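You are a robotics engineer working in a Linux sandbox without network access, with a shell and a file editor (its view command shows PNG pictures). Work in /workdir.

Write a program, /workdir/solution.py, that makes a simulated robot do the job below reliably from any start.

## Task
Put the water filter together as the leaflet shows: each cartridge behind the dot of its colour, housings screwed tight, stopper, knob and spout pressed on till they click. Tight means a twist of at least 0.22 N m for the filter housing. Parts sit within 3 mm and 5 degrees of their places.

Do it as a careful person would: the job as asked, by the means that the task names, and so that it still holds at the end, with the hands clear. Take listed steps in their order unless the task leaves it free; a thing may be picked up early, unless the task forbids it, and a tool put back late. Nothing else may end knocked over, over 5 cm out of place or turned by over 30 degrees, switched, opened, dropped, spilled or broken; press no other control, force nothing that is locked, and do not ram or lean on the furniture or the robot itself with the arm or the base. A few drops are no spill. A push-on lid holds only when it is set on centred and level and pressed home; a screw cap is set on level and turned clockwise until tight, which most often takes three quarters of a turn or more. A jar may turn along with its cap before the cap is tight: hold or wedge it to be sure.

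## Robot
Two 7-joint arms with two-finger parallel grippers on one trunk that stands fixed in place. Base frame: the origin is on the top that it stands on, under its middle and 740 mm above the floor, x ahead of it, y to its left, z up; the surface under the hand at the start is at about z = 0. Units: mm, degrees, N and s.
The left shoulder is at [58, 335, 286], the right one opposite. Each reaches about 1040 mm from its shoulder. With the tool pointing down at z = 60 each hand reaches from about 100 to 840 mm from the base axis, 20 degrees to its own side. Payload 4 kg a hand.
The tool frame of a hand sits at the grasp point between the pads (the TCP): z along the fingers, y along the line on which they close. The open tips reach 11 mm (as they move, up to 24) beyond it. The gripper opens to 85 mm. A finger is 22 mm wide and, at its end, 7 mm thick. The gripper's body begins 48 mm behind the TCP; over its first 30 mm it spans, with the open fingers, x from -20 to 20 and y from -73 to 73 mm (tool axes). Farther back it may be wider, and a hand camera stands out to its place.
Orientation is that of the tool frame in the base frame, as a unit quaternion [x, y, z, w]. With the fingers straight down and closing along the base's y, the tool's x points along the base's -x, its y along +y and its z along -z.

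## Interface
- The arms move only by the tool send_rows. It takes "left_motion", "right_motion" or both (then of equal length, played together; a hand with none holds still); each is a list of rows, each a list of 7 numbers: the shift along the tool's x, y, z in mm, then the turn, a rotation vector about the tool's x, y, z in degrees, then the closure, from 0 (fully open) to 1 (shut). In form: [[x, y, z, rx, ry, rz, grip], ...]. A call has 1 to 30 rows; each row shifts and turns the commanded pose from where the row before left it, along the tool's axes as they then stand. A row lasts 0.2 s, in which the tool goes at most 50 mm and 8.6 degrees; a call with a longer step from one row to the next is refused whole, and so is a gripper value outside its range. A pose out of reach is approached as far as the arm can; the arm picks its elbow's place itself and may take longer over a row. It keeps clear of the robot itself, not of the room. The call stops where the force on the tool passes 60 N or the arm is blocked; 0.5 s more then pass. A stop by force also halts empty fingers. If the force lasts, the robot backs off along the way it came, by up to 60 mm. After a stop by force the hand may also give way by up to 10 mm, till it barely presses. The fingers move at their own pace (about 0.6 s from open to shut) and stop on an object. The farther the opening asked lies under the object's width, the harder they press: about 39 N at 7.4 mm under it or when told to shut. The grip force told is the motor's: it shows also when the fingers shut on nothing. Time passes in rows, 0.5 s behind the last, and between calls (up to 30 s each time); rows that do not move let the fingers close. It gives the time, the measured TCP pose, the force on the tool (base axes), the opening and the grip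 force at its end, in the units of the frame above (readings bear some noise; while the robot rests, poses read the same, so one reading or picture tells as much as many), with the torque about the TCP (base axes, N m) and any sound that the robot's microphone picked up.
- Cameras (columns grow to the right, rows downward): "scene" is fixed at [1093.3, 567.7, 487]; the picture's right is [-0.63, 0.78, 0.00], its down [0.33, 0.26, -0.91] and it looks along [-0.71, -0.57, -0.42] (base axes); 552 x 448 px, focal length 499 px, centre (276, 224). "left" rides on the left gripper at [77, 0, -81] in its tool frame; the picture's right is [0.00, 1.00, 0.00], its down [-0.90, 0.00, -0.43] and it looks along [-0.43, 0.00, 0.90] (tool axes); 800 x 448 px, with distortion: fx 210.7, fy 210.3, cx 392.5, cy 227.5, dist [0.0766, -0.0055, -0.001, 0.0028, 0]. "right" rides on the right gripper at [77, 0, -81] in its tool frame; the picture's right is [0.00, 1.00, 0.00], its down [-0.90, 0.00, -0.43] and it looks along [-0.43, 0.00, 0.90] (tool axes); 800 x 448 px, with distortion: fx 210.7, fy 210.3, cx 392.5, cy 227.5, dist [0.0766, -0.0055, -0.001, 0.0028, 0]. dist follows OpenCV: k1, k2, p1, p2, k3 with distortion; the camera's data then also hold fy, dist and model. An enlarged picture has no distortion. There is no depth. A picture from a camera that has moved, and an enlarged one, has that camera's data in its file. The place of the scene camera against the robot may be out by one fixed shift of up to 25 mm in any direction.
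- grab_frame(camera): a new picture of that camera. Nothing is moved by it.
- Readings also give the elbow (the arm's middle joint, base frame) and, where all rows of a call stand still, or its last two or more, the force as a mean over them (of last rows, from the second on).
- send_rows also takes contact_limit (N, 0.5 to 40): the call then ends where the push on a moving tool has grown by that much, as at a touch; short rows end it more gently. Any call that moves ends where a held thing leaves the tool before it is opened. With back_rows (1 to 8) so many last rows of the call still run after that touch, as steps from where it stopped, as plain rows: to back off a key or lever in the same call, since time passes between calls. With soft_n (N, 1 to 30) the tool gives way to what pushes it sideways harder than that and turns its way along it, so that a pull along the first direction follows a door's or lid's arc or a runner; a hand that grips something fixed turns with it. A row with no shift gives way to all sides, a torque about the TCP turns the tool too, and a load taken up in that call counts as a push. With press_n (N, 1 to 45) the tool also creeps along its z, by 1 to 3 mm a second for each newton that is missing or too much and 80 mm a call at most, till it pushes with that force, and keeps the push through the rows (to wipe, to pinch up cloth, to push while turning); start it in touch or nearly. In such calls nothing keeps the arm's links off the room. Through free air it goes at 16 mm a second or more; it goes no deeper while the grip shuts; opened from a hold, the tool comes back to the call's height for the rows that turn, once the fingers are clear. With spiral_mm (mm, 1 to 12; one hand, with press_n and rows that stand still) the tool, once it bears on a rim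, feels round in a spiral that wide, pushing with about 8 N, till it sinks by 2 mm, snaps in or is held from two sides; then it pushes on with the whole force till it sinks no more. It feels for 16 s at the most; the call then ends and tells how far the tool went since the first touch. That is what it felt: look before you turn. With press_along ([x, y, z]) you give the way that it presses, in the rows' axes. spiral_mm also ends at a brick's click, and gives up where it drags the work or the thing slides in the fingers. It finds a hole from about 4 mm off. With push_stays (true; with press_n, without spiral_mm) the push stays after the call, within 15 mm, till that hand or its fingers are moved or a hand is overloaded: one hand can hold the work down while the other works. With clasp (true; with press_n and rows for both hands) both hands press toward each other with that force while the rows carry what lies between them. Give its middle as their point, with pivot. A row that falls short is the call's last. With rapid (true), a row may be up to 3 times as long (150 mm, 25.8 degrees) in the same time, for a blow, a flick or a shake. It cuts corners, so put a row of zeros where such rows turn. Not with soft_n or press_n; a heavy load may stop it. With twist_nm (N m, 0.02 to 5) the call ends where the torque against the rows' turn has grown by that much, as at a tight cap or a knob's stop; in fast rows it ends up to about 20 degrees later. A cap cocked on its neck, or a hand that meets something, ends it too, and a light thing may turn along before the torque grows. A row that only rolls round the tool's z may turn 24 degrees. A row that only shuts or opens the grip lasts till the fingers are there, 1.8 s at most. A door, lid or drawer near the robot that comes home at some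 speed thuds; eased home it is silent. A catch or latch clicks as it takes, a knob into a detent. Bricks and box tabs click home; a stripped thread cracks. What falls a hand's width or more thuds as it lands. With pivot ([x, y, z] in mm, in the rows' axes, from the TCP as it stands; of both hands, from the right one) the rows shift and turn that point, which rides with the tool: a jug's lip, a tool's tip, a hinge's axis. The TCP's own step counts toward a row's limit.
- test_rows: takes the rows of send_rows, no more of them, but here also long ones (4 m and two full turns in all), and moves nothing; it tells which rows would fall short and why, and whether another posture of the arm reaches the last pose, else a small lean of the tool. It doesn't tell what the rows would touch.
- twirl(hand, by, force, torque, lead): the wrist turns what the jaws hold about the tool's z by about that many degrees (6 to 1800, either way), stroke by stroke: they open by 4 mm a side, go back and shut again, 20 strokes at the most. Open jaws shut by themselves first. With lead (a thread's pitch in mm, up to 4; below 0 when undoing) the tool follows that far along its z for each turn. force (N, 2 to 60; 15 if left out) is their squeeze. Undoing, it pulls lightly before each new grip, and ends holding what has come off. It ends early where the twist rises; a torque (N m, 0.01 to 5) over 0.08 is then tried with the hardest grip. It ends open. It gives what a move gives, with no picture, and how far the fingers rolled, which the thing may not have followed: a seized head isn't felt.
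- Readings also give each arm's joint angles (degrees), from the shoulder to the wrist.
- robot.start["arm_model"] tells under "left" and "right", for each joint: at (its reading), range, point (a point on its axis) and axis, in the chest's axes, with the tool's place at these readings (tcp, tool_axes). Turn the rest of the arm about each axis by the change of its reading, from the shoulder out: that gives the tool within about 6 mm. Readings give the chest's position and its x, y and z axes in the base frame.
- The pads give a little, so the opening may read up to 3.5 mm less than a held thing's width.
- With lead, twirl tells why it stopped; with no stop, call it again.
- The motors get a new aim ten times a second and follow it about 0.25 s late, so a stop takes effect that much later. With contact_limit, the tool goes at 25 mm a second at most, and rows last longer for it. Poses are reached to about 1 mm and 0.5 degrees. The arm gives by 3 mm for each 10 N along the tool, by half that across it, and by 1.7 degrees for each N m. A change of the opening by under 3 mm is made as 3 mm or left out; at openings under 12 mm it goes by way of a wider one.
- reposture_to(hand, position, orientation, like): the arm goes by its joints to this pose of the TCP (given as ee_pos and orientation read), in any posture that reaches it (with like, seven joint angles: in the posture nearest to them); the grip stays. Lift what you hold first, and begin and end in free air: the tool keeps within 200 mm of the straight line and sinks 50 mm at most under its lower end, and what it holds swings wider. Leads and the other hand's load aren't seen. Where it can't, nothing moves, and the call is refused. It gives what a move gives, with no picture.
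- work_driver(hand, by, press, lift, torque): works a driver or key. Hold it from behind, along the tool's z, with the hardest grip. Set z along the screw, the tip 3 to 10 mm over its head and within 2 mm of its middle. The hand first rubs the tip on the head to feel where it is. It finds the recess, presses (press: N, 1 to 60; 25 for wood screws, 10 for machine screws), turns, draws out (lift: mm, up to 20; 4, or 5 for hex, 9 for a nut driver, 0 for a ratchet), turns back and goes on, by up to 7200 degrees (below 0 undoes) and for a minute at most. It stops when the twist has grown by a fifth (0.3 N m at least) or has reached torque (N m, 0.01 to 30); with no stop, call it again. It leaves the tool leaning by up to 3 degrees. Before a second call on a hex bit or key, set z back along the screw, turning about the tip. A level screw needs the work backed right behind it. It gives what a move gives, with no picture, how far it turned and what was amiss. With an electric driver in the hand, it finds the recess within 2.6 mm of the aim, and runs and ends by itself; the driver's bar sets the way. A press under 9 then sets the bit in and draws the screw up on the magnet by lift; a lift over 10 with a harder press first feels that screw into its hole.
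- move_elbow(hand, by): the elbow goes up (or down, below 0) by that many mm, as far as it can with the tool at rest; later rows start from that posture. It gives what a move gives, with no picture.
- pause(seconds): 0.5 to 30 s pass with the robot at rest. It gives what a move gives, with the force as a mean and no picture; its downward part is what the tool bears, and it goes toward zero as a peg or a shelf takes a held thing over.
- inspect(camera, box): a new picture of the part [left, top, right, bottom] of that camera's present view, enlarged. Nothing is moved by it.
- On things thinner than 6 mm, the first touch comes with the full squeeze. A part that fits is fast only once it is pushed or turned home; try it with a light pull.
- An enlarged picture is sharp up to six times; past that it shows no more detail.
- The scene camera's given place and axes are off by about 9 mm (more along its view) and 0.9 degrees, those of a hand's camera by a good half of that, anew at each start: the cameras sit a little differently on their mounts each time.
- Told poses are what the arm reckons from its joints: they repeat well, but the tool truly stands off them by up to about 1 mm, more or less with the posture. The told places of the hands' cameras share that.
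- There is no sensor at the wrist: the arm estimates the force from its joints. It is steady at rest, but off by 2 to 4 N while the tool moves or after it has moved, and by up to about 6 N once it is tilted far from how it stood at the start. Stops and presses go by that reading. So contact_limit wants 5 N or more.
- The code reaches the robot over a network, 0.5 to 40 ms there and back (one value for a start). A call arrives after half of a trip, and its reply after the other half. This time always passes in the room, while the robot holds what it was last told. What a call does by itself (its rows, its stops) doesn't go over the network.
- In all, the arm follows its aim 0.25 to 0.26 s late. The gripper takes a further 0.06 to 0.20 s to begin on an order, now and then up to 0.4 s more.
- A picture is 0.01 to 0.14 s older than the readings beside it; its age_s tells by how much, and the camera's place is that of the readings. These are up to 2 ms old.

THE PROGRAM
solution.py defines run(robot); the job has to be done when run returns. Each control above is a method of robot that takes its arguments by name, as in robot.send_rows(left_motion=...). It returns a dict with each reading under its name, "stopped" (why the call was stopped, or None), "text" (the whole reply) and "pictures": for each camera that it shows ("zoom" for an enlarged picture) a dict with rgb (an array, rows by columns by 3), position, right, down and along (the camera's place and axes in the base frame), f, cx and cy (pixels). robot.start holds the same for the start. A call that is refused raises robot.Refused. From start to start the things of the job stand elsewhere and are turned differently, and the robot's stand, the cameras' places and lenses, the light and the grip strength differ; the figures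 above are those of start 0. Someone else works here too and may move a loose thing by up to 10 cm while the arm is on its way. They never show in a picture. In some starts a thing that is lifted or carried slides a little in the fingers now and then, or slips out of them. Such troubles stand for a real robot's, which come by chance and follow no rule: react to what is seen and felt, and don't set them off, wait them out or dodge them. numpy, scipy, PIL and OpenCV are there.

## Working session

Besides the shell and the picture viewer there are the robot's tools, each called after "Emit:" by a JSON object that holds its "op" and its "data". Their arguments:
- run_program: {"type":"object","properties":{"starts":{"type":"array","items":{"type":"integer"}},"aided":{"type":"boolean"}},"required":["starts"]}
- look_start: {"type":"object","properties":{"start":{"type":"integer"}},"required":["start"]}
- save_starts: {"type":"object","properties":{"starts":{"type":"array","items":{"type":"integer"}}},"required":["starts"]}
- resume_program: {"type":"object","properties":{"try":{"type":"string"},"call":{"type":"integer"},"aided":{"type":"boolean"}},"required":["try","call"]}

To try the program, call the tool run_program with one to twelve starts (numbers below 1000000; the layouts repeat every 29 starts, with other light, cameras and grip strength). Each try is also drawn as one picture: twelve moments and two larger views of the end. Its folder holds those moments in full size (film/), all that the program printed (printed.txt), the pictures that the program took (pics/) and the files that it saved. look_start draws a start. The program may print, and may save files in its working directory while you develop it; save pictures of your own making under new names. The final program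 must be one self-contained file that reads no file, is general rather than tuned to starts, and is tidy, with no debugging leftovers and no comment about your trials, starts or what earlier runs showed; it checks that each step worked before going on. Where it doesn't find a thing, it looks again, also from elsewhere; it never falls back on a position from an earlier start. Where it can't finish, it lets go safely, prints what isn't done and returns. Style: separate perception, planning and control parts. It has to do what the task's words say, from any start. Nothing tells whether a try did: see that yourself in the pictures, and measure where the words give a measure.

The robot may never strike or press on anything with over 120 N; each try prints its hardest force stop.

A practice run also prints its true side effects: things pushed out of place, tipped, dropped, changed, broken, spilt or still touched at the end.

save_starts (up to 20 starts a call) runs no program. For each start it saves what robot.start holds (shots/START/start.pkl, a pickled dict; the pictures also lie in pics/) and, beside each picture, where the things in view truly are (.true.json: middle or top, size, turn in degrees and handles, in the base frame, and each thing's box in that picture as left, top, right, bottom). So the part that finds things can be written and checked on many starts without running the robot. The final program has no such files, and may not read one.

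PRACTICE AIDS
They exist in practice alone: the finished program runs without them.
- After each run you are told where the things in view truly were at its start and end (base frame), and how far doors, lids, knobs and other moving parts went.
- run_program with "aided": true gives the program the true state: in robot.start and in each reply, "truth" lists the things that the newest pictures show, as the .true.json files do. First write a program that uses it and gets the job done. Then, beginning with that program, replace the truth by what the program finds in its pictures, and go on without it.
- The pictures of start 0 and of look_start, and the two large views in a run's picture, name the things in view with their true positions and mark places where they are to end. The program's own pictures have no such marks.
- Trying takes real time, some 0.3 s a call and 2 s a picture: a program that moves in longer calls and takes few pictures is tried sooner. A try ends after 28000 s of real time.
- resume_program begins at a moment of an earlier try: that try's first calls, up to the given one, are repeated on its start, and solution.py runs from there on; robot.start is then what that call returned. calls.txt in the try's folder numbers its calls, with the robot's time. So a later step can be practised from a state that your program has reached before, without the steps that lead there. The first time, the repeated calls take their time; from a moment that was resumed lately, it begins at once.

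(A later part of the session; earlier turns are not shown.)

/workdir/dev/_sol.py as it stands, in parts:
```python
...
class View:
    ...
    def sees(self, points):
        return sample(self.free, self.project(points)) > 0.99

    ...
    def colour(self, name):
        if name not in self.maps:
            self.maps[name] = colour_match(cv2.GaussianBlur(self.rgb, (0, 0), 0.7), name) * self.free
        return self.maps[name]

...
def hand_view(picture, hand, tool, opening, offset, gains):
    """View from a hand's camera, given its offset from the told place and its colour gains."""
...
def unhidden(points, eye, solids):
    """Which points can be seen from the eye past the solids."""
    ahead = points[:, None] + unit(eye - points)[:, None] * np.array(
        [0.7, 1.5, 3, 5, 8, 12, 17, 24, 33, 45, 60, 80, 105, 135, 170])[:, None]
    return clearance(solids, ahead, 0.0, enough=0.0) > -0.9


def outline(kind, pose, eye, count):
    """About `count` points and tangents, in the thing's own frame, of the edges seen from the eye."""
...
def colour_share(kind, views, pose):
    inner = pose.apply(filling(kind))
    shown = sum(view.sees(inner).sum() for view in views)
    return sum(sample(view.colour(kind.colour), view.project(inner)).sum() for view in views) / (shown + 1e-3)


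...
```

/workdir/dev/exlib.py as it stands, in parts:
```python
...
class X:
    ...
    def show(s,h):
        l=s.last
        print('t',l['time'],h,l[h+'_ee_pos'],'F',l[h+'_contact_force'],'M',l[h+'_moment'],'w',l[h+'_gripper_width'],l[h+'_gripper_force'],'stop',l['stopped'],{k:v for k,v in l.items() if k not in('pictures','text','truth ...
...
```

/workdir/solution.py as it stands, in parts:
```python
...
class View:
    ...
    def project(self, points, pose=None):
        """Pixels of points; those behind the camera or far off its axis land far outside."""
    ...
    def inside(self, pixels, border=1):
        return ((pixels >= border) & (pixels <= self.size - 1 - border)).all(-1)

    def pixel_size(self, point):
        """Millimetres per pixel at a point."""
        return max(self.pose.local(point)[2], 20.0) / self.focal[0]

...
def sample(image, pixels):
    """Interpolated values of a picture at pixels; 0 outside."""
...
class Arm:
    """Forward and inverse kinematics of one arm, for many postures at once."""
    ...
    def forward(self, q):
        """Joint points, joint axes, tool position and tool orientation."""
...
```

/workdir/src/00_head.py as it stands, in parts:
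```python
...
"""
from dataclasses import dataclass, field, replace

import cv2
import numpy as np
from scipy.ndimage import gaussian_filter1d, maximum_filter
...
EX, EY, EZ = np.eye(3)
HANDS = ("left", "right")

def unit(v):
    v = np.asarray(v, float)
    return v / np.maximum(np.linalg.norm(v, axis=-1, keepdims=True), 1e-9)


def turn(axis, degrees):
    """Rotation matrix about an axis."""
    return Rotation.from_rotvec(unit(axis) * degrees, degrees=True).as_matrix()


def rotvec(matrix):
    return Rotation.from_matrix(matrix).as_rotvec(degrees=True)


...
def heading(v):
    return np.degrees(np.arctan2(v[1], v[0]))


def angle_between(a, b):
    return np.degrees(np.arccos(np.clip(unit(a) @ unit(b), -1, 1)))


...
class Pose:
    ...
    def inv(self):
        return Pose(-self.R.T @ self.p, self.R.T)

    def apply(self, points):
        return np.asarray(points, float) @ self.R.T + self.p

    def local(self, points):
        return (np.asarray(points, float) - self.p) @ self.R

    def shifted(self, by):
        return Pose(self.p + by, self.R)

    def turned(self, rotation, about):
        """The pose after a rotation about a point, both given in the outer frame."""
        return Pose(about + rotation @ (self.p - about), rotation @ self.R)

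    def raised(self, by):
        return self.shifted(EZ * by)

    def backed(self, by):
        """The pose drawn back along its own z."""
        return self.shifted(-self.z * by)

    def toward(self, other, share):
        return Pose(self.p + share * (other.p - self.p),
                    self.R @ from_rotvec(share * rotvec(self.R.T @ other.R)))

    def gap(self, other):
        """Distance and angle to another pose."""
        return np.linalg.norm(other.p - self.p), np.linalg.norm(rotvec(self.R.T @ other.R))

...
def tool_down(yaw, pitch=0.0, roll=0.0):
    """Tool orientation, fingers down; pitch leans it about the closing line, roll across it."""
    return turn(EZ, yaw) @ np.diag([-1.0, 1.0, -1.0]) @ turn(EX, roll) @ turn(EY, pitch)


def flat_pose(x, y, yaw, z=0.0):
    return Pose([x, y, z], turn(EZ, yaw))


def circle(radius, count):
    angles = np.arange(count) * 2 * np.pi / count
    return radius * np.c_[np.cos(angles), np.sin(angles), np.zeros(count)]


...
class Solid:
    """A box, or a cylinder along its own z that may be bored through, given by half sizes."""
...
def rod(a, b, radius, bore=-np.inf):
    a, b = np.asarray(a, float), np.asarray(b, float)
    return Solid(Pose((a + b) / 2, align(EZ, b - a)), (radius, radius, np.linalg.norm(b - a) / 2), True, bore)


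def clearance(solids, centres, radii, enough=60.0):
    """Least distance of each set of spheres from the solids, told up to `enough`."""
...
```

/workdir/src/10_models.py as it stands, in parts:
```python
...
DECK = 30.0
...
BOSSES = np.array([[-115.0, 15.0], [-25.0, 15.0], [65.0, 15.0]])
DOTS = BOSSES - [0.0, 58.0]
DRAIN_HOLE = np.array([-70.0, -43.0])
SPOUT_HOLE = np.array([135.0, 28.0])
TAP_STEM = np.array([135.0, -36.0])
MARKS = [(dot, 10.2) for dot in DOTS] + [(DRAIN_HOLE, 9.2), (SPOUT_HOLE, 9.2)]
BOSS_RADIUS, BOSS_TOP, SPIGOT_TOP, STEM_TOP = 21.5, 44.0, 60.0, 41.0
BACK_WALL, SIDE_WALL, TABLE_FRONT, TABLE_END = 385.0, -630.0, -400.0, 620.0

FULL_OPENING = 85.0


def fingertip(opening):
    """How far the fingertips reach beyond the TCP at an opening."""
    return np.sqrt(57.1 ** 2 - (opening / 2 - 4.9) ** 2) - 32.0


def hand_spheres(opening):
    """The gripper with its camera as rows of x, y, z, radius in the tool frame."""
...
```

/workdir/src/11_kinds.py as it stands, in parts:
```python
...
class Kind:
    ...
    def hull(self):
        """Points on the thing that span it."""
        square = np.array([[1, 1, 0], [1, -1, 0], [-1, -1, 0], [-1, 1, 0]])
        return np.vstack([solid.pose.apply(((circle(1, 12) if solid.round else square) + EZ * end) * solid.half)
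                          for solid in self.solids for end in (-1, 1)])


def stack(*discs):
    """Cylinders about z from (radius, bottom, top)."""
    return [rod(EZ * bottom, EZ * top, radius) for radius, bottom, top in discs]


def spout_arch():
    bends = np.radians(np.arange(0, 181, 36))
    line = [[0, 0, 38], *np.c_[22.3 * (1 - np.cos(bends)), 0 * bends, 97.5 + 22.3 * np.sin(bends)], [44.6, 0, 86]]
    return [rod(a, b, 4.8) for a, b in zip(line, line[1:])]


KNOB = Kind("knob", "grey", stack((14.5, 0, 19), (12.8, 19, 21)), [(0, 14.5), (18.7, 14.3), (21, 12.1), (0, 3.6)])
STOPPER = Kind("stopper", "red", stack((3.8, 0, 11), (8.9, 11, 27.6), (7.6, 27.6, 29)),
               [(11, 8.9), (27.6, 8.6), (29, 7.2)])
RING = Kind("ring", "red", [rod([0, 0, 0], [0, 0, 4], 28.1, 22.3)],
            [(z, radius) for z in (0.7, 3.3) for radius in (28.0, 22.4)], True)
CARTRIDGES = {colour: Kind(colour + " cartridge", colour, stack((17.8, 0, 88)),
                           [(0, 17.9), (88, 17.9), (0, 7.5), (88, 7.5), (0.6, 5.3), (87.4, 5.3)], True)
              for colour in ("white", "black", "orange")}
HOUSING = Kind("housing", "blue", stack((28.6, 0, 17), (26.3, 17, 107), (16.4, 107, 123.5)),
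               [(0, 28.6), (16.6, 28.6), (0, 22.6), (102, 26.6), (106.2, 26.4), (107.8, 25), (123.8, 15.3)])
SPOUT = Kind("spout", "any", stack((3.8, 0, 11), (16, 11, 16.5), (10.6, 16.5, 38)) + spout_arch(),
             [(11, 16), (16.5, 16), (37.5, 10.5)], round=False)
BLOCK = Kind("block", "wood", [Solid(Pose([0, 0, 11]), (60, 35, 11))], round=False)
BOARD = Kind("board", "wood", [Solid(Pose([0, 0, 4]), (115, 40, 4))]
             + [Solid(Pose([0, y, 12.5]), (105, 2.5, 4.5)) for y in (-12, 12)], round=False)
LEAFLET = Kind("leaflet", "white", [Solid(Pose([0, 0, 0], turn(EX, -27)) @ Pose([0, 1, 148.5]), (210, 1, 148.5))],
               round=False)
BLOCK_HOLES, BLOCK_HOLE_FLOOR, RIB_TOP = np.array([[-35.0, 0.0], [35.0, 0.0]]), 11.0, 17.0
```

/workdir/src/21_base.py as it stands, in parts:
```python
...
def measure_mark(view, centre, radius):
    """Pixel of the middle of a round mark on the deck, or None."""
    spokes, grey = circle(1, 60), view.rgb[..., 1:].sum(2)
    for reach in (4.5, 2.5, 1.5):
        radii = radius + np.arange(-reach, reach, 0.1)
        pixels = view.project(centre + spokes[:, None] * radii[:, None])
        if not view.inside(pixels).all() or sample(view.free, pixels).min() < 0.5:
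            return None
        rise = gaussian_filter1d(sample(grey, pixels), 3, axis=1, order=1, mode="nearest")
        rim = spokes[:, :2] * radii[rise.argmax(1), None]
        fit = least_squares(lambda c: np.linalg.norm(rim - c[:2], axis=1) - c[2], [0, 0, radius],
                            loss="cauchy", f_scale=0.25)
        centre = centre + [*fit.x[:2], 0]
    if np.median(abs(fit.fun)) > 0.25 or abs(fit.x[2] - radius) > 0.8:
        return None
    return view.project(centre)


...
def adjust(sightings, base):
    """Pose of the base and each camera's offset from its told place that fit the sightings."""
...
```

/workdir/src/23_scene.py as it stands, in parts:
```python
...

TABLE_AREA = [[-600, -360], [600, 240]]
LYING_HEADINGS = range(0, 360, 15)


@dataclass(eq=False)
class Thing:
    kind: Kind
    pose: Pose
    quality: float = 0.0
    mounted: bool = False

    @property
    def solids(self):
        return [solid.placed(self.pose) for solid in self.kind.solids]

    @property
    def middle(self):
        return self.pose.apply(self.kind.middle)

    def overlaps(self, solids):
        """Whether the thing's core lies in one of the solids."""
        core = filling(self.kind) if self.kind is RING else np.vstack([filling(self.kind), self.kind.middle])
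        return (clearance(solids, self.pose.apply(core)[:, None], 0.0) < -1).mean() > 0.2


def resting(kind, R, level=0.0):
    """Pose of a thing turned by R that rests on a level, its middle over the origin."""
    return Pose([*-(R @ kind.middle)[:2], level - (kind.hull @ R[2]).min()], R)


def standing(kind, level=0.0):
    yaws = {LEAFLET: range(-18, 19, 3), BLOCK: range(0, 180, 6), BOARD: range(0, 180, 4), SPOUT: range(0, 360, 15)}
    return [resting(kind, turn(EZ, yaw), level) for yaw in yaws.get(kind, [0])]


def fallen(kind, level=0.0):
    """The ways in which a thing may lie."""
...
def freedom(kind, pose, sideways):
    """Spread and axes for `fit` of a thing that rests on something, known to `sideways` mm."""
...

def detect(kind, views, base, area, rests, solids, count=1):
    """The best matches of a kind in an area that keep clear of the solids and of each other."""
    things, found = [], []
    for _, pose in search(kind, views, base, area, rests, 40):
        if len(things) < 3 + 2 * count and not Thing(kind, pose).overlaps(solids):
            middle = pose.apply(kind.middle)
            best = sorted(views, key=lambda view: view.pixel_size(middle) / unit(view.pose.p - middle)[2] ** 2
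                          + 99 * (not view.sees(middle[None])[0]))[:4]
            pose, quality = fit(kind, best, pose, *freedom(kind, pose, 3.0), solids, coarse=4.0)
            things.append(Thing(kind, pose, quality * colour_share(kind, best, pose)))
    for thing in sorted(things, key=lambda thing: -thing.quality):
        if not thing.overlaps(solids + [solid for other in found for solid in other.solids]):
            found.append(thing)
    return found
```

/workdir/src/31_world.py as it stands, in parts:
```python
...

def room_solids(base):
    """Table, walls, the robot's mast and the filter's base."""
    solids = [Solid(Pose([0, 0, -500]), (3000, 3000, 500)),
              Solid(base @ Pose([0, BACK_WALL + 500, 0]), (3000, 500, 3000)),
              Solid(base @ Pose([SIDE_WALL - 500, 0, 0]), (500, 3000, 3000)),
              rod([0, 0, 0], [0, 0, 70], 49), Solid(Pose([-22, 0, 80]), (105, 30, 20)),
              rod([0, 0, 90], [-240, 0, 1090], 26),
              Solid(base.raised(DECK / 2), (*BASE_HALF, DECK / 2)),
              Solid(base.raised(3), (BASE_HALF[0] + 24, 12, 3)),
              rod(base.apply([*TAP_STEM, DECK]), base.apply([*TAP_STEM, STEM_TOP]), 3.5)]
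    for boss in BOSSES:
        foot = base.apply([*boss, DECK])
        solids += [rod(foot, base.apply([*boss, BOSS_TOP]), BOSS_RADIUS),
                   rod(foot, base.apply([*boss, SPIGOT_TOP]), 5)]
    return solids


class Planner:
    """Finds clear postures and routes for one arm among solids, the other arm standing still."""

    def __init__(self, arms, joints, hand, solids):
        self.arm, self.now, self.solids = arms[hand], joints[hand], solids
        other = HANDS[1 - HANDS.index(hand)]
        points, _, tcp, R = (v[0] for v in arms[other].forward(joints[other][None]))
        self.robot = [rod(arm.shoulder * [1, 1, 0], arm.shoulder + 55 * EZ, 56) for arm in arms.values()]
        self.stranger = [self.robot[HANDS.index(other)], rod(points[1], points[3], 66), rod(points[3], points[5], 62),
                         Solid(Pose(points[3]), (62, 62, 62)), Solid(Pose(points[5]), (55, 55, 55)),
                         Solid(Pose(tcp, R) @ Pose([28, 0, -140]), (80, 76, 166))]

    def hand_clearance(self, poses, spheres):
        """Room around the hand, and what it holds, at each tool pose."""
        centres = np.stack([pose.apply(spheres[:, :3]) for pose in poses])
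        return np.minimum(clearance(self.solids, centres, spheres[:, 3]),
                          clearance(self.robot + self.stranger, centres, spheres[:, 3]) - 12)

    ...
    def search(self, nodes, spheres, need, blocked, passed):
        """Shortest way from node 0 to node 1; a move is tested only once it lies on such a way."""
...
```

```bash
cd /workdir; python3 - <<'E'
import re
def sub(f,a,b):
    s=open(f).read();assert a in s,(f,a);open(f,'w').write(s.replace(a,b))
# ---- shapes
s=open('src/31_world.py').read()
room=s[s.index('def room_solids'):s.index('class Planner')]
open('src/31_world.py','w').write(s.replace(room,''))
sub('src/10_models.py','FULL_OPENING = 85.0\n\n\n','FULL_OPENING = 85.0\n\n\n'+room)
sub('src/10_models.py','BACK_WALL, SIDE_WALL, TABLE_FRONT, TABLE_END = 385.0, -630.0, -400.0, 620.0','BACK_WALL, SIDE_WALL = 385.0, -630.0')
s=open('src/11_kinds.py').read()
old=s[s.index('    @property\n    def balls'):s.index('    @property\n    def middle')]
sub('src/11_kinds.py',old,'''    @cached_property
    def skin(self):
        """Points all over a thing made of cylinders."""
        return np.vstack([solid.pose.apply(circle(solid.half[0], 4 + int(solid.half[0] / 3.5)) + EZ * z)
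                          for solid in self.solids
                          for z in np.linspace(-1, 1, 2 + int(solid.half[2] / 12)) * solid.half[2]])

''')
sub('src/11_kinds.py','    @property\n','    @cached_property\n')
sub('src/11_kinds.py','''22.3 * (1 - np.cos(bends)), 0 * bends, 97.5 + 22.3 * np.sin(bends)], [44.6, 0, 86]]
    return [rod(a, b, 4.8)''','''22.2 * (1 - np.cos(bends)), 0 * bends, 97.8 + 22.2 * np.sin(bends)], [44.4, 0, 85]]
    return [rod(a, b, 4.6)''')
sub('src/11_kinds.py','[(11, 16), (16.5, 16), (37.5, 10.5)]','[(11, 16), (16.5, 16), (37, 10.5)]')
sub('src/11_kinds.py','BLOCK_HOLES, BLOCK_HOLE_FLOOR, RIB_TOP = np.array([[-35.0, 0.0], [35.0, 0.0]]), 11.0, 17.0\n',
'''KIT = [LEAFLET, BLOCK, BOARD, *[HOUSING] * 3, *CARTRIDGES.values(), *[RING] * 3, STOPPER, SPOUT, KNOB]

# What holds a part at the start, and at which height.
HOLDERS = {RING: (BOARD, 17.0), STOPPER: (BLOCK, 11.0), SPOUT: (BLOCK, 11.0)}

# Heights of a part's foot on the base: where it may first touch, where it is let go or fastened from, where it ends.
LEVELS = {KNOB: (41.0, 31.0, 30.0), STOPPER: (30.0, 20.0, 19.0), SPOUT: (30.0, 20.0, 19.0), RING: (46.0, 44.6, 30.0),
          HOUSING: (132.0, 40.0, 34.0), **{kind: (60.0, 44.0, 44.0) for kind in CARTRIDGES.values()}}
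''')
sub('src/00_head.py','from dataclasses import dataclass, field, replace\n','from dataclasses import dataclass, field, replace\nfrom functools import cached_property\nfrom itertools import permutations, product\n')
sub('src/00_head.py','def unit(v):','def other_hand(hand):\n    return HANDS[1 - HANDS.index(hand)]\n\n\ndef unit(v):')
sub('src/31_world.py','other = HANDS[1 - HANDS.index(hand)]','other = other_hand(hand)')
# ---- base
sub('src/21_base.py','''        pixels = view.project(centre + spokes[:, None] * radii[:, None])
        if not view.inside(pixels).all() or sample(view.free, pixels).min() < 0.5:
            return None
        rise = gaussian_filter1d(sample(grey, pixels), 3''','''        points = centre + spokes[:, None] * radii[:, None]
        if not view.sees(points).all():
            return None
        rise = gaussian_filter1d(sample(grey, view.project(points)), 3''')
open('src/21_base.py','a').write('''

def colours_at(views, points):
    """The colours that the views show at points, as rows."""
    return np.vstack([sample(view.rgb, view.project(points))[view.sees(points)] for view in views])


def white_balance(views, base):
    """Colour gains that make the deck neutral."""
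    deck = np.array([[x, y, DECK] for x in range(-150, 151, 10) for y in (-59, -22, 52, 58)])
    colours = colours_at(views, base.apply(deck)) + 1
    return 1 / np.median(colours / colours.mean(1, keepdims=True), 0)


def read_dots(views, base):
    """The colour of the dot before each boss."""
    tones = np.array([np.median(colours_at(views, base.apply(circle(4, 8) + [*dot, DECK])), 0) for dot in DOTS])
    paints = {"white": [1, 1, 1], "black": [0.15, 0.15, 0.15], "orange": [1, 0.55, 0.15]}
    return min(permutations(paints), key=lambda names: np.abs(tones / tones.max() - [paints[n] for n in names]).sum())
''')
# ---- scene
s=open('src/23_scene.py').read()
s=s.replace('''TABLE_AREA = [[-600, -360], [600, 240]]
LYING_HEADINGS = range(0, 360, 15)
''','''# Areas are given by their low and high corner in the base's frame.
TABLE_AREA = np.array([[-600, -360], [600, 240]])
LEAFLET_AREA = np.array([[-100, 40], [200, 260]])
BASE_AREA = np.array([[-179, -59], [179, 59]])

# Matches in wide pictures that leave no doubt, and that are worth a closer look; a match in a close picture.
SURE, LIKELY, PRESENT = 0.5, 0.33, 0.28
''').replace('''class Thing:
    kind: Kind
    pose: Pose
    quality''','''class Thing:
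    """One thing of the kit; its pose is None while it is not known."""
    kind: Kind
    pose: Pose = None
    quality''')
s=s[:s.index('def detect')]+'''def best_views(views, point):
    """The few views that show a point largest and most from above."""
    return sorted(views, key=lambda view: view.pixel_size(point) / unit(view.pose.p - point)[2] ** 2
                  + 99 * (not view.sees(point[None])[0]))[:4]


def rate(kind, views, pose, solids):
    """The thing that fits wide views best near a pose."""
    views = best_views(views, pose.apply(kind.middle))
    pose, quality = fit(kind, views, pose, *freedom(kind, pose, 3.0), solids, coarse=4.0)
    return Thing(kind, pose, quality * colour_share(kind, views, pose))


def distinct(things, solids):
    """The things, best first, without those that take up the room of a solid or of a better one."""
    kept = []
    for thing in sorted(things, key=lambda thing: -thing.quality):
        if not thing.overlaps(solids + [solid for other in kept for solid in other.solids]):
            kept.append(thing)
    return kept


class Scene:
    """What is known of the table: the base's pose, the things about it and the pictures they were found in."""

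    def __init__(self, base):
        self.base, self.things, self.views = base, [Thing(kind) for kind in KIT], []

    def of_kind(self, kind):
        return [thing for thing in self.things if thing.kind is kind]

    def solids(self, without=None):
        return room_solids(self.base) + self.thing_solids(without)

    def thing_solids(self, without=None):
        return [solid for thing in self.things if thing.pose and thing is not without for solid in thing.solids]

    def around(self, point, reach):
        return self.base.local(point)[:2] + np.array([[-reach], [reach]])

    def haunts(self, kind, area):
        """Where and how a kind of thing may rest in an area, likeliest first, as (area, rests)."""
        def within(patch):
            return (patch[0] < area[1]).all() and (area[0] < patch[1]).all()

        if kind not in LEVELS:
            yield LEAFLET_AREA if kind is LEAFLET else area, standing(kind)
            return
        holder, level = HOLDERS.get(kind, (None, 0.0))
        for thing in self.of_kind(holder):
            if thing.pose and within(self.around(thing.middle, 119)):
                yield self.around(thing.middle, 119), standing(kind, level)
        yield area, standing(kind)
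        yield area, fallen(kind)
        if within(BASE_AREA):
            yield BASE_AREA, standing(kind, LEVELS[kind][1]) + standing(kind, DECK) + fallen(kind, DECK)
        for thing in self.of_kind(BOARD) + self.of_kind(BLOCK):
            if thing.pose and within(self.around(thing.middle, 119)):
                top = thing.kind.hull[:, 2].max()
                yield self.around(thing.middle, 119), standing(kind, top) + fallen(kind, top)

    def find(self, kind, views, area, least=LIKELY):
        """Searches an area for the missing things of a kind; tells whether all are found."""
        missing, solids, found = [thing for thing in self.of_kind(kind) if not thing.pose], self.solids(), []
        for patch, rests in self.haunts(kind, area):
            if sum(match.quality > SURE for match in found) >= len(missing):
                break
            poses = [pose for _, pose in search(kind, views, self.base, patch, rests, 40)
                     if not Thing(kind, pose).overlaps(solids)][:3 + 2 * len(missing)]
            found = distinct(found + [rate(kind, views, pose, solids) for pose in poses], solids)
        for thing, match in zip(missing, found):
            if match.quality > least:
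                thing.pose, thing.quality = match.pose, match.quality
        return all(thing.pose for thing in missing)

    def survey(self, views):
        """Searches the table for whatever is missing; the spout, which is slow to match, first by its block."""
        self.views = views
        for kind in dict.fromkeys(KIT):
            block = self.of_kind(BLOCK)[0]
            if not (kind is SPOUT and block.pose and self.find(kind, views, self.around(block.middle, 119))):
                self.find(kind, views, TABLE_AREA)

    def in_sight(self, view, thing):
        """Whether a view would show most of a thing, large enough to tell it."""
        points = thing.pose.apply(outline(thing.kind, thing.pose, view.pose.p, 60)[0])
        shown = view.sees(points) & unhidden(points, view.pose.p, self.thing_solids(thing))
        return shown.mean() > 0.75 and view.pixel_size(thing.middle) < 1.9

    def review(self, views, without=None):
        """Follows loose things that the views show to have moved; tells whether any has."""
        moved = False
        for thing in self.things:
            if thing is without or thing.mounted or not thing.pose or thing.kind is LEAFLET:
                continue
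            showing = [view for view in views if self.in_sight(view, thing)]
            if showing and rate(thing.kind, showing, thing.pose, self.solids(thing)).quality < 0.4 * LIKELY:
                before, thing.pose = thing.pose, None
                self.find(thing.kind, views, self.around(before.p, 119), SURE)
                thing.pose = thing.pose or before
                moved |= thing.pose.gap(before)[0] > 5
        return moved

    def is_bare(self, point, radius):
        """Whether the survey showed nothing but plain table, or a thing that is gone now, about a point."""
        patch = point + np.vstack([circle(radius * share, 24) for share in (0.3, 0.65, 1.0)])
        blue = [sample(view.colour("blue"), view.project(patch)).mean() for view in self.views if view.sees(patch).all()]
        return bool(blue) and min(blue) < 0.03
'''
open('src/23_scene.py','w').write(s)
E
cat >> src/31_world.py <<'E'

    def way_out(self, tool, spheres, directions, least):
        """A straight move into free air, as (shift, least room on the way), or None."""
        steps = np.r_[0, 7, 14, 21, np.arange(30, 261, 10)]
        for direction in directions:
            room = self.hand_clearance([tool.shifted(direction * step) for step in steps], spheres)
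            free = np.flatnonzero((room > FREE_AIR) & (steps >= least))
            if len(free) and room[1:free[0] + 1].min() > min(room[0], 1.5) - 0.5:
                return direction * steps[free[0]], room[1:free[0] + 1].min()
        return None

    def best_view(self, tools):
        """The tool pose in free air that is easiest to take, as (posture, pose), or None."""
        room = self.hand_clearance(tools, hand_spheres(FULL_OPENING))
        options = [(self.posture([tool]), tool) for tool, clear in zip(tools, room > FREE_AIR) if clear]
        options = [(found[0] + angle_between(tool.z, -EZ) / 10, found[1], tool) for found, tool in options if found]
        return min(options, key=lambda option: option[0])[1:] if options else None

    def parking(self):
        """A posture that holds the hand high up by its own shoulder."""
        q = np.array([[swing, -25, 0, 95, 0, 100, roll] for swing in (0, 10, -10)
                      for roll in (self.now[6].clip(-150, 150), 0, 90, -90, 150)], float)
        return q[self.clearance(q, hand_spheres(FULL_OPENING)).clip(max=10).argmax()]
E
sed -i 's/^class Planner:/FREE_AIR = 24.0\n\n\nclass Planner:/' src/31_world.py
cat > src/32_grips.py <<'E'


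# ======================================================================
# Planning: grips, picks and placements
# ======================================================================

@dataclass(eq=False)
class Grip:
    """A way to hold a part: the tool's pose in the part's frame, the part's width there and the opening around it."""
    pose: Pose
    width: float
    opening: float
    cost: float

    @property
    def upright(self):
        return self.pose.z[2] < -0.999


def grips(height, width, depth, pitches=(0,), yaws=(0,), cost=0.0, aside=0.0):
    """Grips about a point on a part's axis, with the fingertips `depth` beyond it."""
    return [Grip(Pose(EZ * height, tool_down(yaw, pitch)) @ Pose([0, aside, depth - fingertip(width)]),
                 width, width + slack, cost + extra + abs(pitch) / 12 + (pitch < 0))
            for pitch, yaw, (slack, extra) in product(pitches, yaws, ((16, 0), (9, 6)))]


def usable(kind, options):
    """The grips, cheapest first, by which the open hand comes in without touching the part."""
    def room(grip):
        spheres = hand_spheres(grip.opening)
        centres = np.stack([grip.pose.backed(by).apply(spheres[:, :3]) for by in range(0, 80, 8)])
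        return clearance(kind.solids, centres, spheres[:, 3]).min()

    return sorted((grip for grip in options if room(grip) > 2), key=lambda grip: grip.cost)


GRIPS = {kind: usable(kind, options) for kind, options in {
    KNOB: grips(13, 29, 7) + grips(13, 29, 3, (45, 60, -45, 75), cost=5) + grips(8, 29, 3, (135, -135), cost=9),
    STOPPER: grips(21, 17.5, 6) + grips(23, 17.5, 4, (60, 75, -60, 50), cost=5) + grips(17, 17.5, 4, (135, -135), cost=9),
    RING: [grip for aside in (25, -25) for grip in grips(2, 8, 1.3, aside=aside)],
    **{kind: grips(72, 35.5, 10, (0, 15, -15, 30, -30, 45, -45)) + grips(60, 35.5, 8, (45, 60, -45, -60, 75), cost=3)
       for kind in CARTRIDGES.values()},
    HOUSING: grips(117, 33, 6) + grips(82, 52.6, 13, (60, 50, -50, -60, 75, 40, -40, 90), cost=5)
    + grips(55, 52.6, 13, (60, -50, -60, 75, 90), cost=9) + grips(40, 52.6, 13, (130, -130), cost=12),
    SPOUT: grips(88, 10, 10) + grips(88, 10, 10, yaws=(180,), cost=8)
    + grips(32, 21, 4, (60, 75, -60, 50), range(0, 360, 15), cost=5),
}.items()}


@dataclass
class Pick:
    """From `posture` the hand comes in against `approach` to the part at `source` and leaves by `lift`."""
    cost: float
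    grip: Grip
    source: Pose
    posture: np.ndarray
    approach: np.ndarray
    lift: np.ndarray


@dataclass
class Placement:
    """From `posture` the hand comes down against `hover` till the part is at `target` and leaves by `retreat`."""
    cost: float
    target: Pose
    posture: np.ndarray
    hover: np.ndarray
    retreat: np.ndarray


def spins(pose):
    """A pose turned about its own z all the way round, beginning with its x in an upright plane."""
    up = pose.R[2]
    first = heading(up) if abs(up[2]) < 0.9 else 0.0
    return [pose @ flat_pose(0, 0, first + yaw) for yaw in range(0, 360, 15)]


def lookalikes(kind, pose):
    """All poses in which a part fills the same room."""
    poses = [pose] + [pose @ Pose(2 * kind.middle, turn(EX, 180))] * kind.reversible
    return [spun for pose in poses for spun in spins(pose)] if kind.round else poses


def laden(kind, held, width):
    """Spheres of the hand together with a part at a pose in the tool frame."""
    return np.vstack([hand_spheres(width), np.c_[held.apply(kind.skin), np.zeros(len(kind.skin))]])


def crowding(room):
    return 2.5 * max(0.0, 6.5 - room)


def fitting(planner, tools, openings):
    """Which tool poses leave room for the hand at each of the openings."""
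    return np.all([planner.hand_clearance(tools, hand_spheres(opening)) > 0.3 for opening in openings], 0)


def plan_pick(planner, thing, grip):
    """The easiest way to take a thing by a grip, or None; the planner must not know the thing."""
    sources = lookalikes(thing.kind, thing.pose)
    tools = [source @ grip.pose for source in sources]
    loaded, picks = laden(thing.kind, grip.pose.inv(), grip.width), []
    for source, tool, fits in zip(sources, tools, fitting(planner, tools, (grip.opening, grip.width))):
        if not fits or tool.z[2] > -0.5:
            continue
        way_in = planner.way_out(tool, hand_spheres(grip.opening), [-tool.z], 70)
        way_up = way_in and planner.way_out(tool, loaded, [EZ, *unit(circle(0.4, 6) + EZ)], 40)
        found = way_up and planner.posture([tool.shifted(way_in[0]), tool, tool.shifted(way_up[0])])
        if found:
            cost = grip.cost + found[0] + crowding(way_in[1]) + 6 * (way_up[0][:2].any())
            picks.append(Pick(cost, grip, source, found[1], way_in[0], way_up[0]))
    return min(picks, key=lambda pick: pick.cost, default=None)


def plan_placement(planner, neighbours, kind, grip, targets, since):
    """The easiest way to set a part held by a grip down at one of the targets, or None."""
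    tools = [target @ grip.pose for target in targets]
    loaded, placements = laden(kind, grip.pose.inv(), grip.width), []
    for target, tool, fits in zip(targets, tools, fitting(planner, tools, (grip.width + 9, grip.width))):
        if not fits or clearance(neighbours, target.apply(kind.skin), 0.0) < -1:
            continue
        steps = np.arange(40, 261, 10)
        free = planner.hand_clearance([tool.raised(step) for step in steps], loaded) > FREE_AIR
        way_down = free.any() and planner.way_out(tool, hand_spheres(grip.width), [EZ], steps[free.argmax()])
        way_back = way_down and planner.way_out(tool, hand_spheres(grip.width + 9), [-tool.z], 70)
        found = way_back and planner.posture([tool.shifted(way_down[0]), tool, tool.shifted(way_back[0])], since)
        if found:
            cost = found[0] + crowding(min(way_down[1], way_back[1]))
            placements.append(Placement(cost, target, found[1], way_down[0], way_back[0]))
    return min(placements, key=lambda placement: placement.cost, default=None)


def plan_transfer(planners, neighbours, thing, options, goals):
    """The easiest (hand, pick, targets) that brings a thing to a goal, or None.

    `planners` holds a planner and a surcharge for each hand; `goals` are lists of target poses, the best first.
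    """
    best, least = None, np.inf
    for grip, (hand, (planner, surcharge)) in product(options, planners.items()):
        if grip.cost + surcharge + 6 > least:
            continue
        pick = plan_pick(planner, thing, grip)
        for rank, targets in enumerate(goals):
            if not pick or pick.cost + surcharge + 3 * rank + 3 > least:
                break
            placement = plan_placement(planner, neighbours, thing.kind, grip, targets, pick.posture)
            cost = placement and pick.cost + placement.cost + surcharge + 3 * rank
            if placement and cost < least:
                best, least = (hand, pick, targets), cost
    return best


def spare_spots(scene, thing, near):
    """A few bare places on the table, with room around them, where a thing can wait; those near a point first."""
    points = scene.base.apply([[x, y, 0] for x in range(-440, 441, 30) for y in range(-290, 91, 30)])
    room = clearance(scene.solids(thing)[1:], (points[:, None] + EZ * np.array([[10], [60], [110]])), 0.0, 140.0)
    spots = []
    for i in np.argsort(np.linalg.norm(points - near, axis=1) - 3 * room):
        if (len(spots) < 5 and room[i] > 62 and all(np.linalg.norm(points[i] - spot) > 85 for spot in spots)
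                and scene.is_bare(points[i], 45)):
            spots.append(points[i])
    return spots


@dataclass(eq=False)
class Seat:
    """A place on the base, with the part that is mounted there once it is."""
    name: str
    kind: Kind
    foot: Pose
    part: Thing = None
    attempts: int = 0

    def __post_init__(self):
        self.mouth, self.loose, self.home = (self.foot.raised(level) for level in LEVELS[self.kind])

    def holds(self, thing):
        """Whether a thing is on this seat, fastened or not."""
        offset = self.home.local(thing.middle) - thing.kind.middle
        return np.hypot(*offset[:2]) < 4 and abs(offset[2]) < 9 and abs(thing.pose.z[2]) > 0.99


def leaflet_steps(base, dots):
    """The seats in the leaflet's order; those of one step may be filled in any order."""
    def seat(name, kind, place):
        return Seat(name, kind, base @ Pose([*place, 0]))

    bosses = list(zip(dots, BOSSES))
    return [[seat("knob", KNOB, TAP_STEM), seat("stopper", STOPPER, DRAIN_HOLE)],
            [seat(f"ring behind the {dot} dot", RING, boss) for dot, boss in bosses],
            [seat(f"{dot} cartridge", CARTRIDGES[dot], boss) for dot, boss in bosses],
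            [seat(f"housing behind the {dot} dot", HOUSING, boss) for dot, boss in bosses],
            [seat("spout", SPOUT, SPOUT_HOLE)]]
E
cat > src/40_control.py <<'E'


# ======================================================================
# Control: the robot's arms, grippers and cameras
# ======================================================================

class Trouble(Exception):
    """A step did not go as planned."""


class Rig:
    """Thin layer over the robot's calls that keeps its latest readings."""

    def __init__(self, robot):
        self.robot, self.state, self.clicks = robot, robot.start, 0
        chest = Pose(self.state["chest position"], np.array(self.state["chest axes"]).T)
        self.arms = {hand: Arm(self.state["arm_model"][hand], chest) for hand in HANDS}
        self.closure = {hand: 0.0 for hand in HANDS}
        self.offsets = {hand: Pose(np.zeros(3)) for hand in HANDS}
        self.gains = {hand: np.ones(3) for hand in HANDS}
        self.lenses = {hand: self.view_of(hand, self.state["pictures"][hand]) for hand in HANDS}
        self.mounts = {hand: self.pose(hand).inv() @ self.lenses[hand].told for hand in HANDS}

    def call(self, name, **arguments):
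        """Makes a call that moves; tells why it stopped, if it did."""
        try:
            self.state = getattr(self.robot, name)(**arguments)
        except self.robot.Refused as refusal:
            raise Trouble(f"the robot refused {name}: {refusal}") from refusal
        self.clicks += any(sound in str(self.state.get("heard")) for sound in ("snap", "click"))
        return self.state["stopped"]

    def pose(self, hand):
        return Pose(self.state[hand + "_ee_pos"], Rotation.from_quat(self.state[hand + "_orientation"]).as_matrix())

    def joints(self):
        return {hand: np.array(self.state[hand + "_joint angles"], float) for hand in HANDS}

    def width(self, hand):
        return float(np.clip(self.state[hand + "_gripper_width"], 0, FULL_OPENING))

    def rows(self, hand, steps, **options):
        """Plays steps of six numbers in the tool frame, keeping the grip."""
        rows = [[*map(float, step), self.closure[hand]] for step in steps]
        for first in range(0, len(rows), 30):
            if self.call("send_rows", **{hand + "_motion": rows[first:first + 30]}, **options):
                return self.state["stopped"]
        return None

    def line(self, hand, target, stride=30.0, **options):
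        """Straight move of the tool, at most `stride` mm a row."""
        start = self.pose(hand)
        distance, angle = start.gap(target)
        count = int(max(1, np.ceil(distance / stride), np.ceil(angle / 6)))
        poses = [start.toward(target, i / count) for i in range(count + 1)]
        steps = [a.inv() @ b for a, b in zip(poses, poses[1:])]
        return self.rows(hand, [[*step.p, *rotvec(step.R)] for step in steps], **options)

    def roll(self, hand, degrees):
        count = int(np.ceil(abs(degrees) / 20))
        return self.rows(hand, [[0, 0, 0, 0, 0, degrees / count]] * count) if count else None

    def rest(self, hand, count=1, **options):
        return self.rows(hand, [np.zeros(6)] * count, **options)

    def push(self, hand, force, **options):
        """Presses straight down with a force."""
        return self.rest(hand, 3, press_n=force, press_along=(-self.pose(hand).R[2]).tolist(), **options)

    def set_opening(self, hand, opening):
        self.closure[hand] = float(np.clip(1 - opening / FULL_OPENING, 0, 1))
        return self.rest(hand)

    def twirl(self, hand, **arguments):
        stopped = self.call("twirl", hand=hand, **arguments)
        self.closure[hand] = 1 - self.width(hand) / FULL_OPENING
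        return stopped

    def swing(self, hand, goal):
        """Move by the joints to a posture, in pieces that the robot plays without detours."""
        arm, now = self.arms[hand], self.joints()[hand]
        if np.abs(goal - now)[:6].max() < 4 and abs(goal[6] - now[6]) > 15:
            return self.roll(hand, (goal[6] - now[6]) * arm.signs[6])
        path = arm.forward(np.linspace(now, goal, 11))[2]
        bows = np.linalg.norm(path - np.linspace(path[0], path[-1], 11), axis=1).max()
        if bows < 120 and path[:, 2].min() > path[[0, -1], 2].min() - 30:
            pose = arm.pose(goal)
            try:
                return self.call("reposture_to", hand=hand, position=pose.p.tolist(),
                                 orientation=Rotation.from_matrix(pose.R).as_quat().tolist(), like=goal.tolist())
            except Trouble:
                if np.abs(goal - now).max() < 12:
                    raise
        return self.swing(hand, (now + goal) / 2) or self.swing(hand, goal)

    def camera(self, hand, tool):
        return tool @ self.mounts[hand] @ self.offsets[hand]

    def view_of(self, hand, picture):
        return hand_view(picture, hand, self.pose(hand), self.width(hand), self.offsets[hand], self.gains[hand])

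    def wide_view(self, hand):
        return self.view_of(hand, self.robot.grab_frame(camera=hand)["pictures"][hand])

    def close_view(self, hand, points, margin=12.0):
        """Enlarged picture that holds the points and a margin about them."""
        lens, around = self.lenses[hand], points[:, None] + margin * np.vstack([np.eye(3), -np.eye(3)])
        pixels = lens.project(around.reshape(-1, 3), self.camera(hand, self.pose(hand)))
        low, high = np.maximum(pixels.min(0), 0), np.minimum(pixels.max(0), lens.size)
        if (high - low).min() < 12:
            return self.wide_view(hand)
        box = [int(v) for v in (*low, *high)]
        return self.view_of(hand, self.robot.inspect(camera=hand, box=box)["pictures"]["zoom"])
E
cat > src/41_looking.py <<'E'


# ======================================================================
# Control: moving about and looking
# ======================================================================

class Scout:
    """Moves one arm at a time through free air, the other parked, and keeps the scene up to date."""

    def __init__(self, robot):
        self.rig, self.scene, self.hand, self.unseen = Rig(robot), None, None, []

    @property
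    def tool(self):
        return self.rig.pose(self.hand)

    def planner(self, hand=None, without=None):
        """A planner for a hand, with the other one where it will be while this one works."""
        hand, joints, solids = hand or self.hand, self.rig.joints(), self.scene.solids(without) + self.unseen
        if hand != self.hand:
            joints[self.hand] = Planner(self.rig.arms, joints, self.hand, solids).parking()
        return Planner(self.rig.arms, joints, hand, solids)

    def travel(self, posture, spheres=None, without=None):
        spheres = hand_spheres(self.rig.width(self.hand)) if spheres is None else spheres
        route = self.planner(without=without).route(posture, spheres)
        if route is None:
            raise Trouble(f"no clear way for the {self.hand} arm")
        for waypoint in route:
            stopped = self.rig.swing(self.hand, waypoint)
            if stopped:
                raise Trouble(stopped)

    def park(self):
        self.travel(self.planner().parking())

    def use(self, hand):
        if hand != self.hand:
            self.park()
            self.hand = hand

    def viewpoints(self, hand, point, distance, apart_from=()):
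        """Tool poses from which a hand's camera looks at a point, turned well away from some yaws."""
        focus = self.rig.mounts[hand].apply(EZ * distance)
        turns = [tool_down(yaw, pitch) for yaw in range(0, 360, 20) for pitch in (0, 20, -15)
                 if all(abs((yaw - used + 180) % 360 - 180) >= 120 for used in apart_from)]
        tools = [Pose(point - R @ focus, R) for R in turns]
        return [tool for tool in tools if tool.p[2] > 170]

    def go_look(self, tools):
        """Takes the hand, opened, to the easiest of some poses; tells whether it got there."""
        found = tools and self.planner().best_view(tools)
        if not found:
            return False
        try:
            self.travel(found[0], hand_spheres(FULL_OPENING))
        except Trouble as trouble:
            print("Could not look from there:", trouble)
            return False
        self.rig.set_opening(self.hand, FULL_OPENING)
        return True

    def look_at(self, point, distance, count):
        """Wide views of a point from `count` sides, by the other hand where the present one can't."""
        views, yaws = [], []
        for hand in (self.hand, other_hand(self.hand)):
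            while len(views) < count:
                tools = self.viewpoints(hand, point, distance, yaws)
                if not tools or not self.planner(hand).best_view(tools):
                    break
                self.use(hand)
                if not self.go_look(tools):
                    break
                views.append(self.rig.wide_view(hand))
                yaws = [heading(-self.tool.R[:, 0])]
        return views

    def find_base(self):
        """Finds the base roughly, lifting the hands for a wider view if need be."""
        base = find_base(list(self.rig.lenses.values()))
        for _ in range(2):
            if base is None:
                for hand in HANDS:
                    self.rig.line(hand, self.rig.pose(hand).shifted([-30, 0, 70]), contact_limit=15)
                base = find_base([self.rig.wide_view(hand) for hand in HANDS])
        if base is None:
            raise Trouble("the filter's base is nowhere to be seen")
        return base

    def calibrate(self, sightings):
        """Looks at the base's marks from near and far and from two sides to fix the base and the present camera."""
        scene, rig, hand, views, yaws = self.scene, self.rig, self.hand, [], []
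        marks = np.array([[*mark, DECK] for mark, _ in MARKS])
        rims = (marks[:, None] + circle(15, 4)).reshape(-1, 3)

        def shows_marks(tool):
            lens = replace(rig.lenses[hand], pose=rig.camera(hand, tool))
            return lens.sees(scene.base.apply(rims)).reshape(-1, 4).all(1).sum() >= 4

        for x, distance, far_side in ((0, 390, False), (-60, 270, False), (60, 270, True), (0, 390, True)):
            tools = self.viewpoints(hand, scene.base.apply([x, -40, DECK]), distance, yaws[:1] * far_side)
            if self.go_look([tool for tool in tools if shows_marks(tool)]):
                yaws.append(heading(-self.tool.R[:, 0]))
                view = rig.close_view(hand, scene.base.apply(marks), 55)
                sightings += sight_marks(view, scene.base, len(yaws) < 3 or distance > 300)
                scene.base, rig.offsets = adjust(sightings, scene.base)
                if distance > 300:
                    views.append(rig.wide_view(hand))
        if sum(view.hand == hand for view, _, _ in sightings) < 6:
            raise Trouble(f"the {hand} camera did not make out the base's marks")
        return views

    def get_to_know(self):
        """Measures the base and the cameras and finds all things; returns the colours of the dots."""
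        rig, sightings, views = self.rig, [], []
        scene = self.scene = Scene(self.find_base())
        self.unseen = [Solid(scene.base @ Pose([50, 250, 135]), (320, 170, 135)), Solid(Pose(EZ * 70), (2000, 2000, 70))]
        self.hand = "right"
        for hand in HANDS:
            self.use(hand)
            views += self.calibrate(sightings)
            for x in (-300, 300):
                if self.go_look(self.viewpoints(hand, scene.base.apply([x, -60, 0]), 400)):
                    views.append(rig.wide_view(hand))
        rig.gains = {hand: white_balance([view for view in views if view.hand == hand], scene.base) for hand in HANDS}
        views = [replace(view, pose=view.told @ rig.offsets[view.hand], rgb=view.rgb * np.float32(rig.gains[view.hand]))
                 for view in views]
        scene.survey(views)
        if not all(thing.pose for thing in scene.things):
            scene.survey(views + self.look_everywhere())
        if scene.of_kind(LEAFLET)[0].pose:
            self.unseen = []
        else:
            self.unseen = self.unseen[:1]
        return read_dots(views, scene.base)

    def look_everywhere(self):
        return [view for x, y in ((-330, 0), (-200, -200), (0, 0), (120, -200), (330, -30))
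                for view in self.look_at(self.scene.base.apply([x, y, 0]), 350, 1)]

    def seek(self, thing, near):
        """Looks for a thing that is not where it was, first about a point and then all over the table."""
        scene, thing.pose = self.scene, None
        views = self.look_at(near * [1, 1, 0], 340, 2)
        scene.review(views)
        if not (views and scene.find(thing.kind, views, scene.around(near, 179), 0.42)):
            views += self.look_everywhere()
            scene.review(views)
            if not scene.find(thing.kind, views, TABLE_AREA):
                raise Trouble(f"a {thing.kind.name} is nowhere to be seen")

    def study(self, thing, views=()):
        """Refits a resting thing in a new close picture, along with earlier ones; returns it, or None if it's gone."""
        kind, hiders = thing.kind, self.scene.solids(thing)
        view = self.rig.close_view(self.hand, thing.pose.apply(kind.hull))
        pose, quality = fit(kind, [view], thing.pose, *freedom(kind, thing.pose, 2.5), hiders, fine=0.25)
        if quality < PRESENT:
            return None
        if views and np.linalg.norm(pose.apply(kind.middle) - thing.middle) < 4:
            pose, _ = fit(kind, [*views, view], thing.pose, *freedom(kind, thing.pose, 2.0), hiders, fine=0.25)
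        thing.pose = pose
        return view

    def sits_home(self, thing, seat, view=None):
        """Whether a picture shows a thing at its final place on a seat."""
        kind = thing.kind
        view = view or self.rig.close_view(self.hand, seat.home.apply(kind.hull))
        pose, quality = fit(kind, [view], seat.home, [0.6, 0.6, 3, 1, 1, 0 if kind.round else 3], np.eye(3),
                            self.scene.solids(thing), fine=0.25)
        distance, angle = seat.home.gap(pose)
        return quality > PRESENT and distance < 3.5 and angle < 4.5
E
cat > src/42_handling.py <<'E'


# ======================================================================
# Control: picking, placing and fastening
# ======================================================================

TOUCH = 8.0                             # N, ends a guarded move
PRESS_FORCES = (18, 24, 30, 37, 45)     # N, tried in turn till a part clicks
TIGHT = 0.45                            # N m, twice what a housing needs
THREAD_PITCH = 3.0


@dataclass
class Hold:
    """A thing in the hand: its pose in the tool frame, and where it was taken from."""
    thing: Thing
    grip: Grip
    pose: Pose
    source: Pose


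class Fitter(Scout):
    """Handles the parts."""

    def __init__(self, robot):
        super().__init__(robot)
        self.hold, self.last_seen = None, {}

    def move(self, target, stride=30.0, **options):
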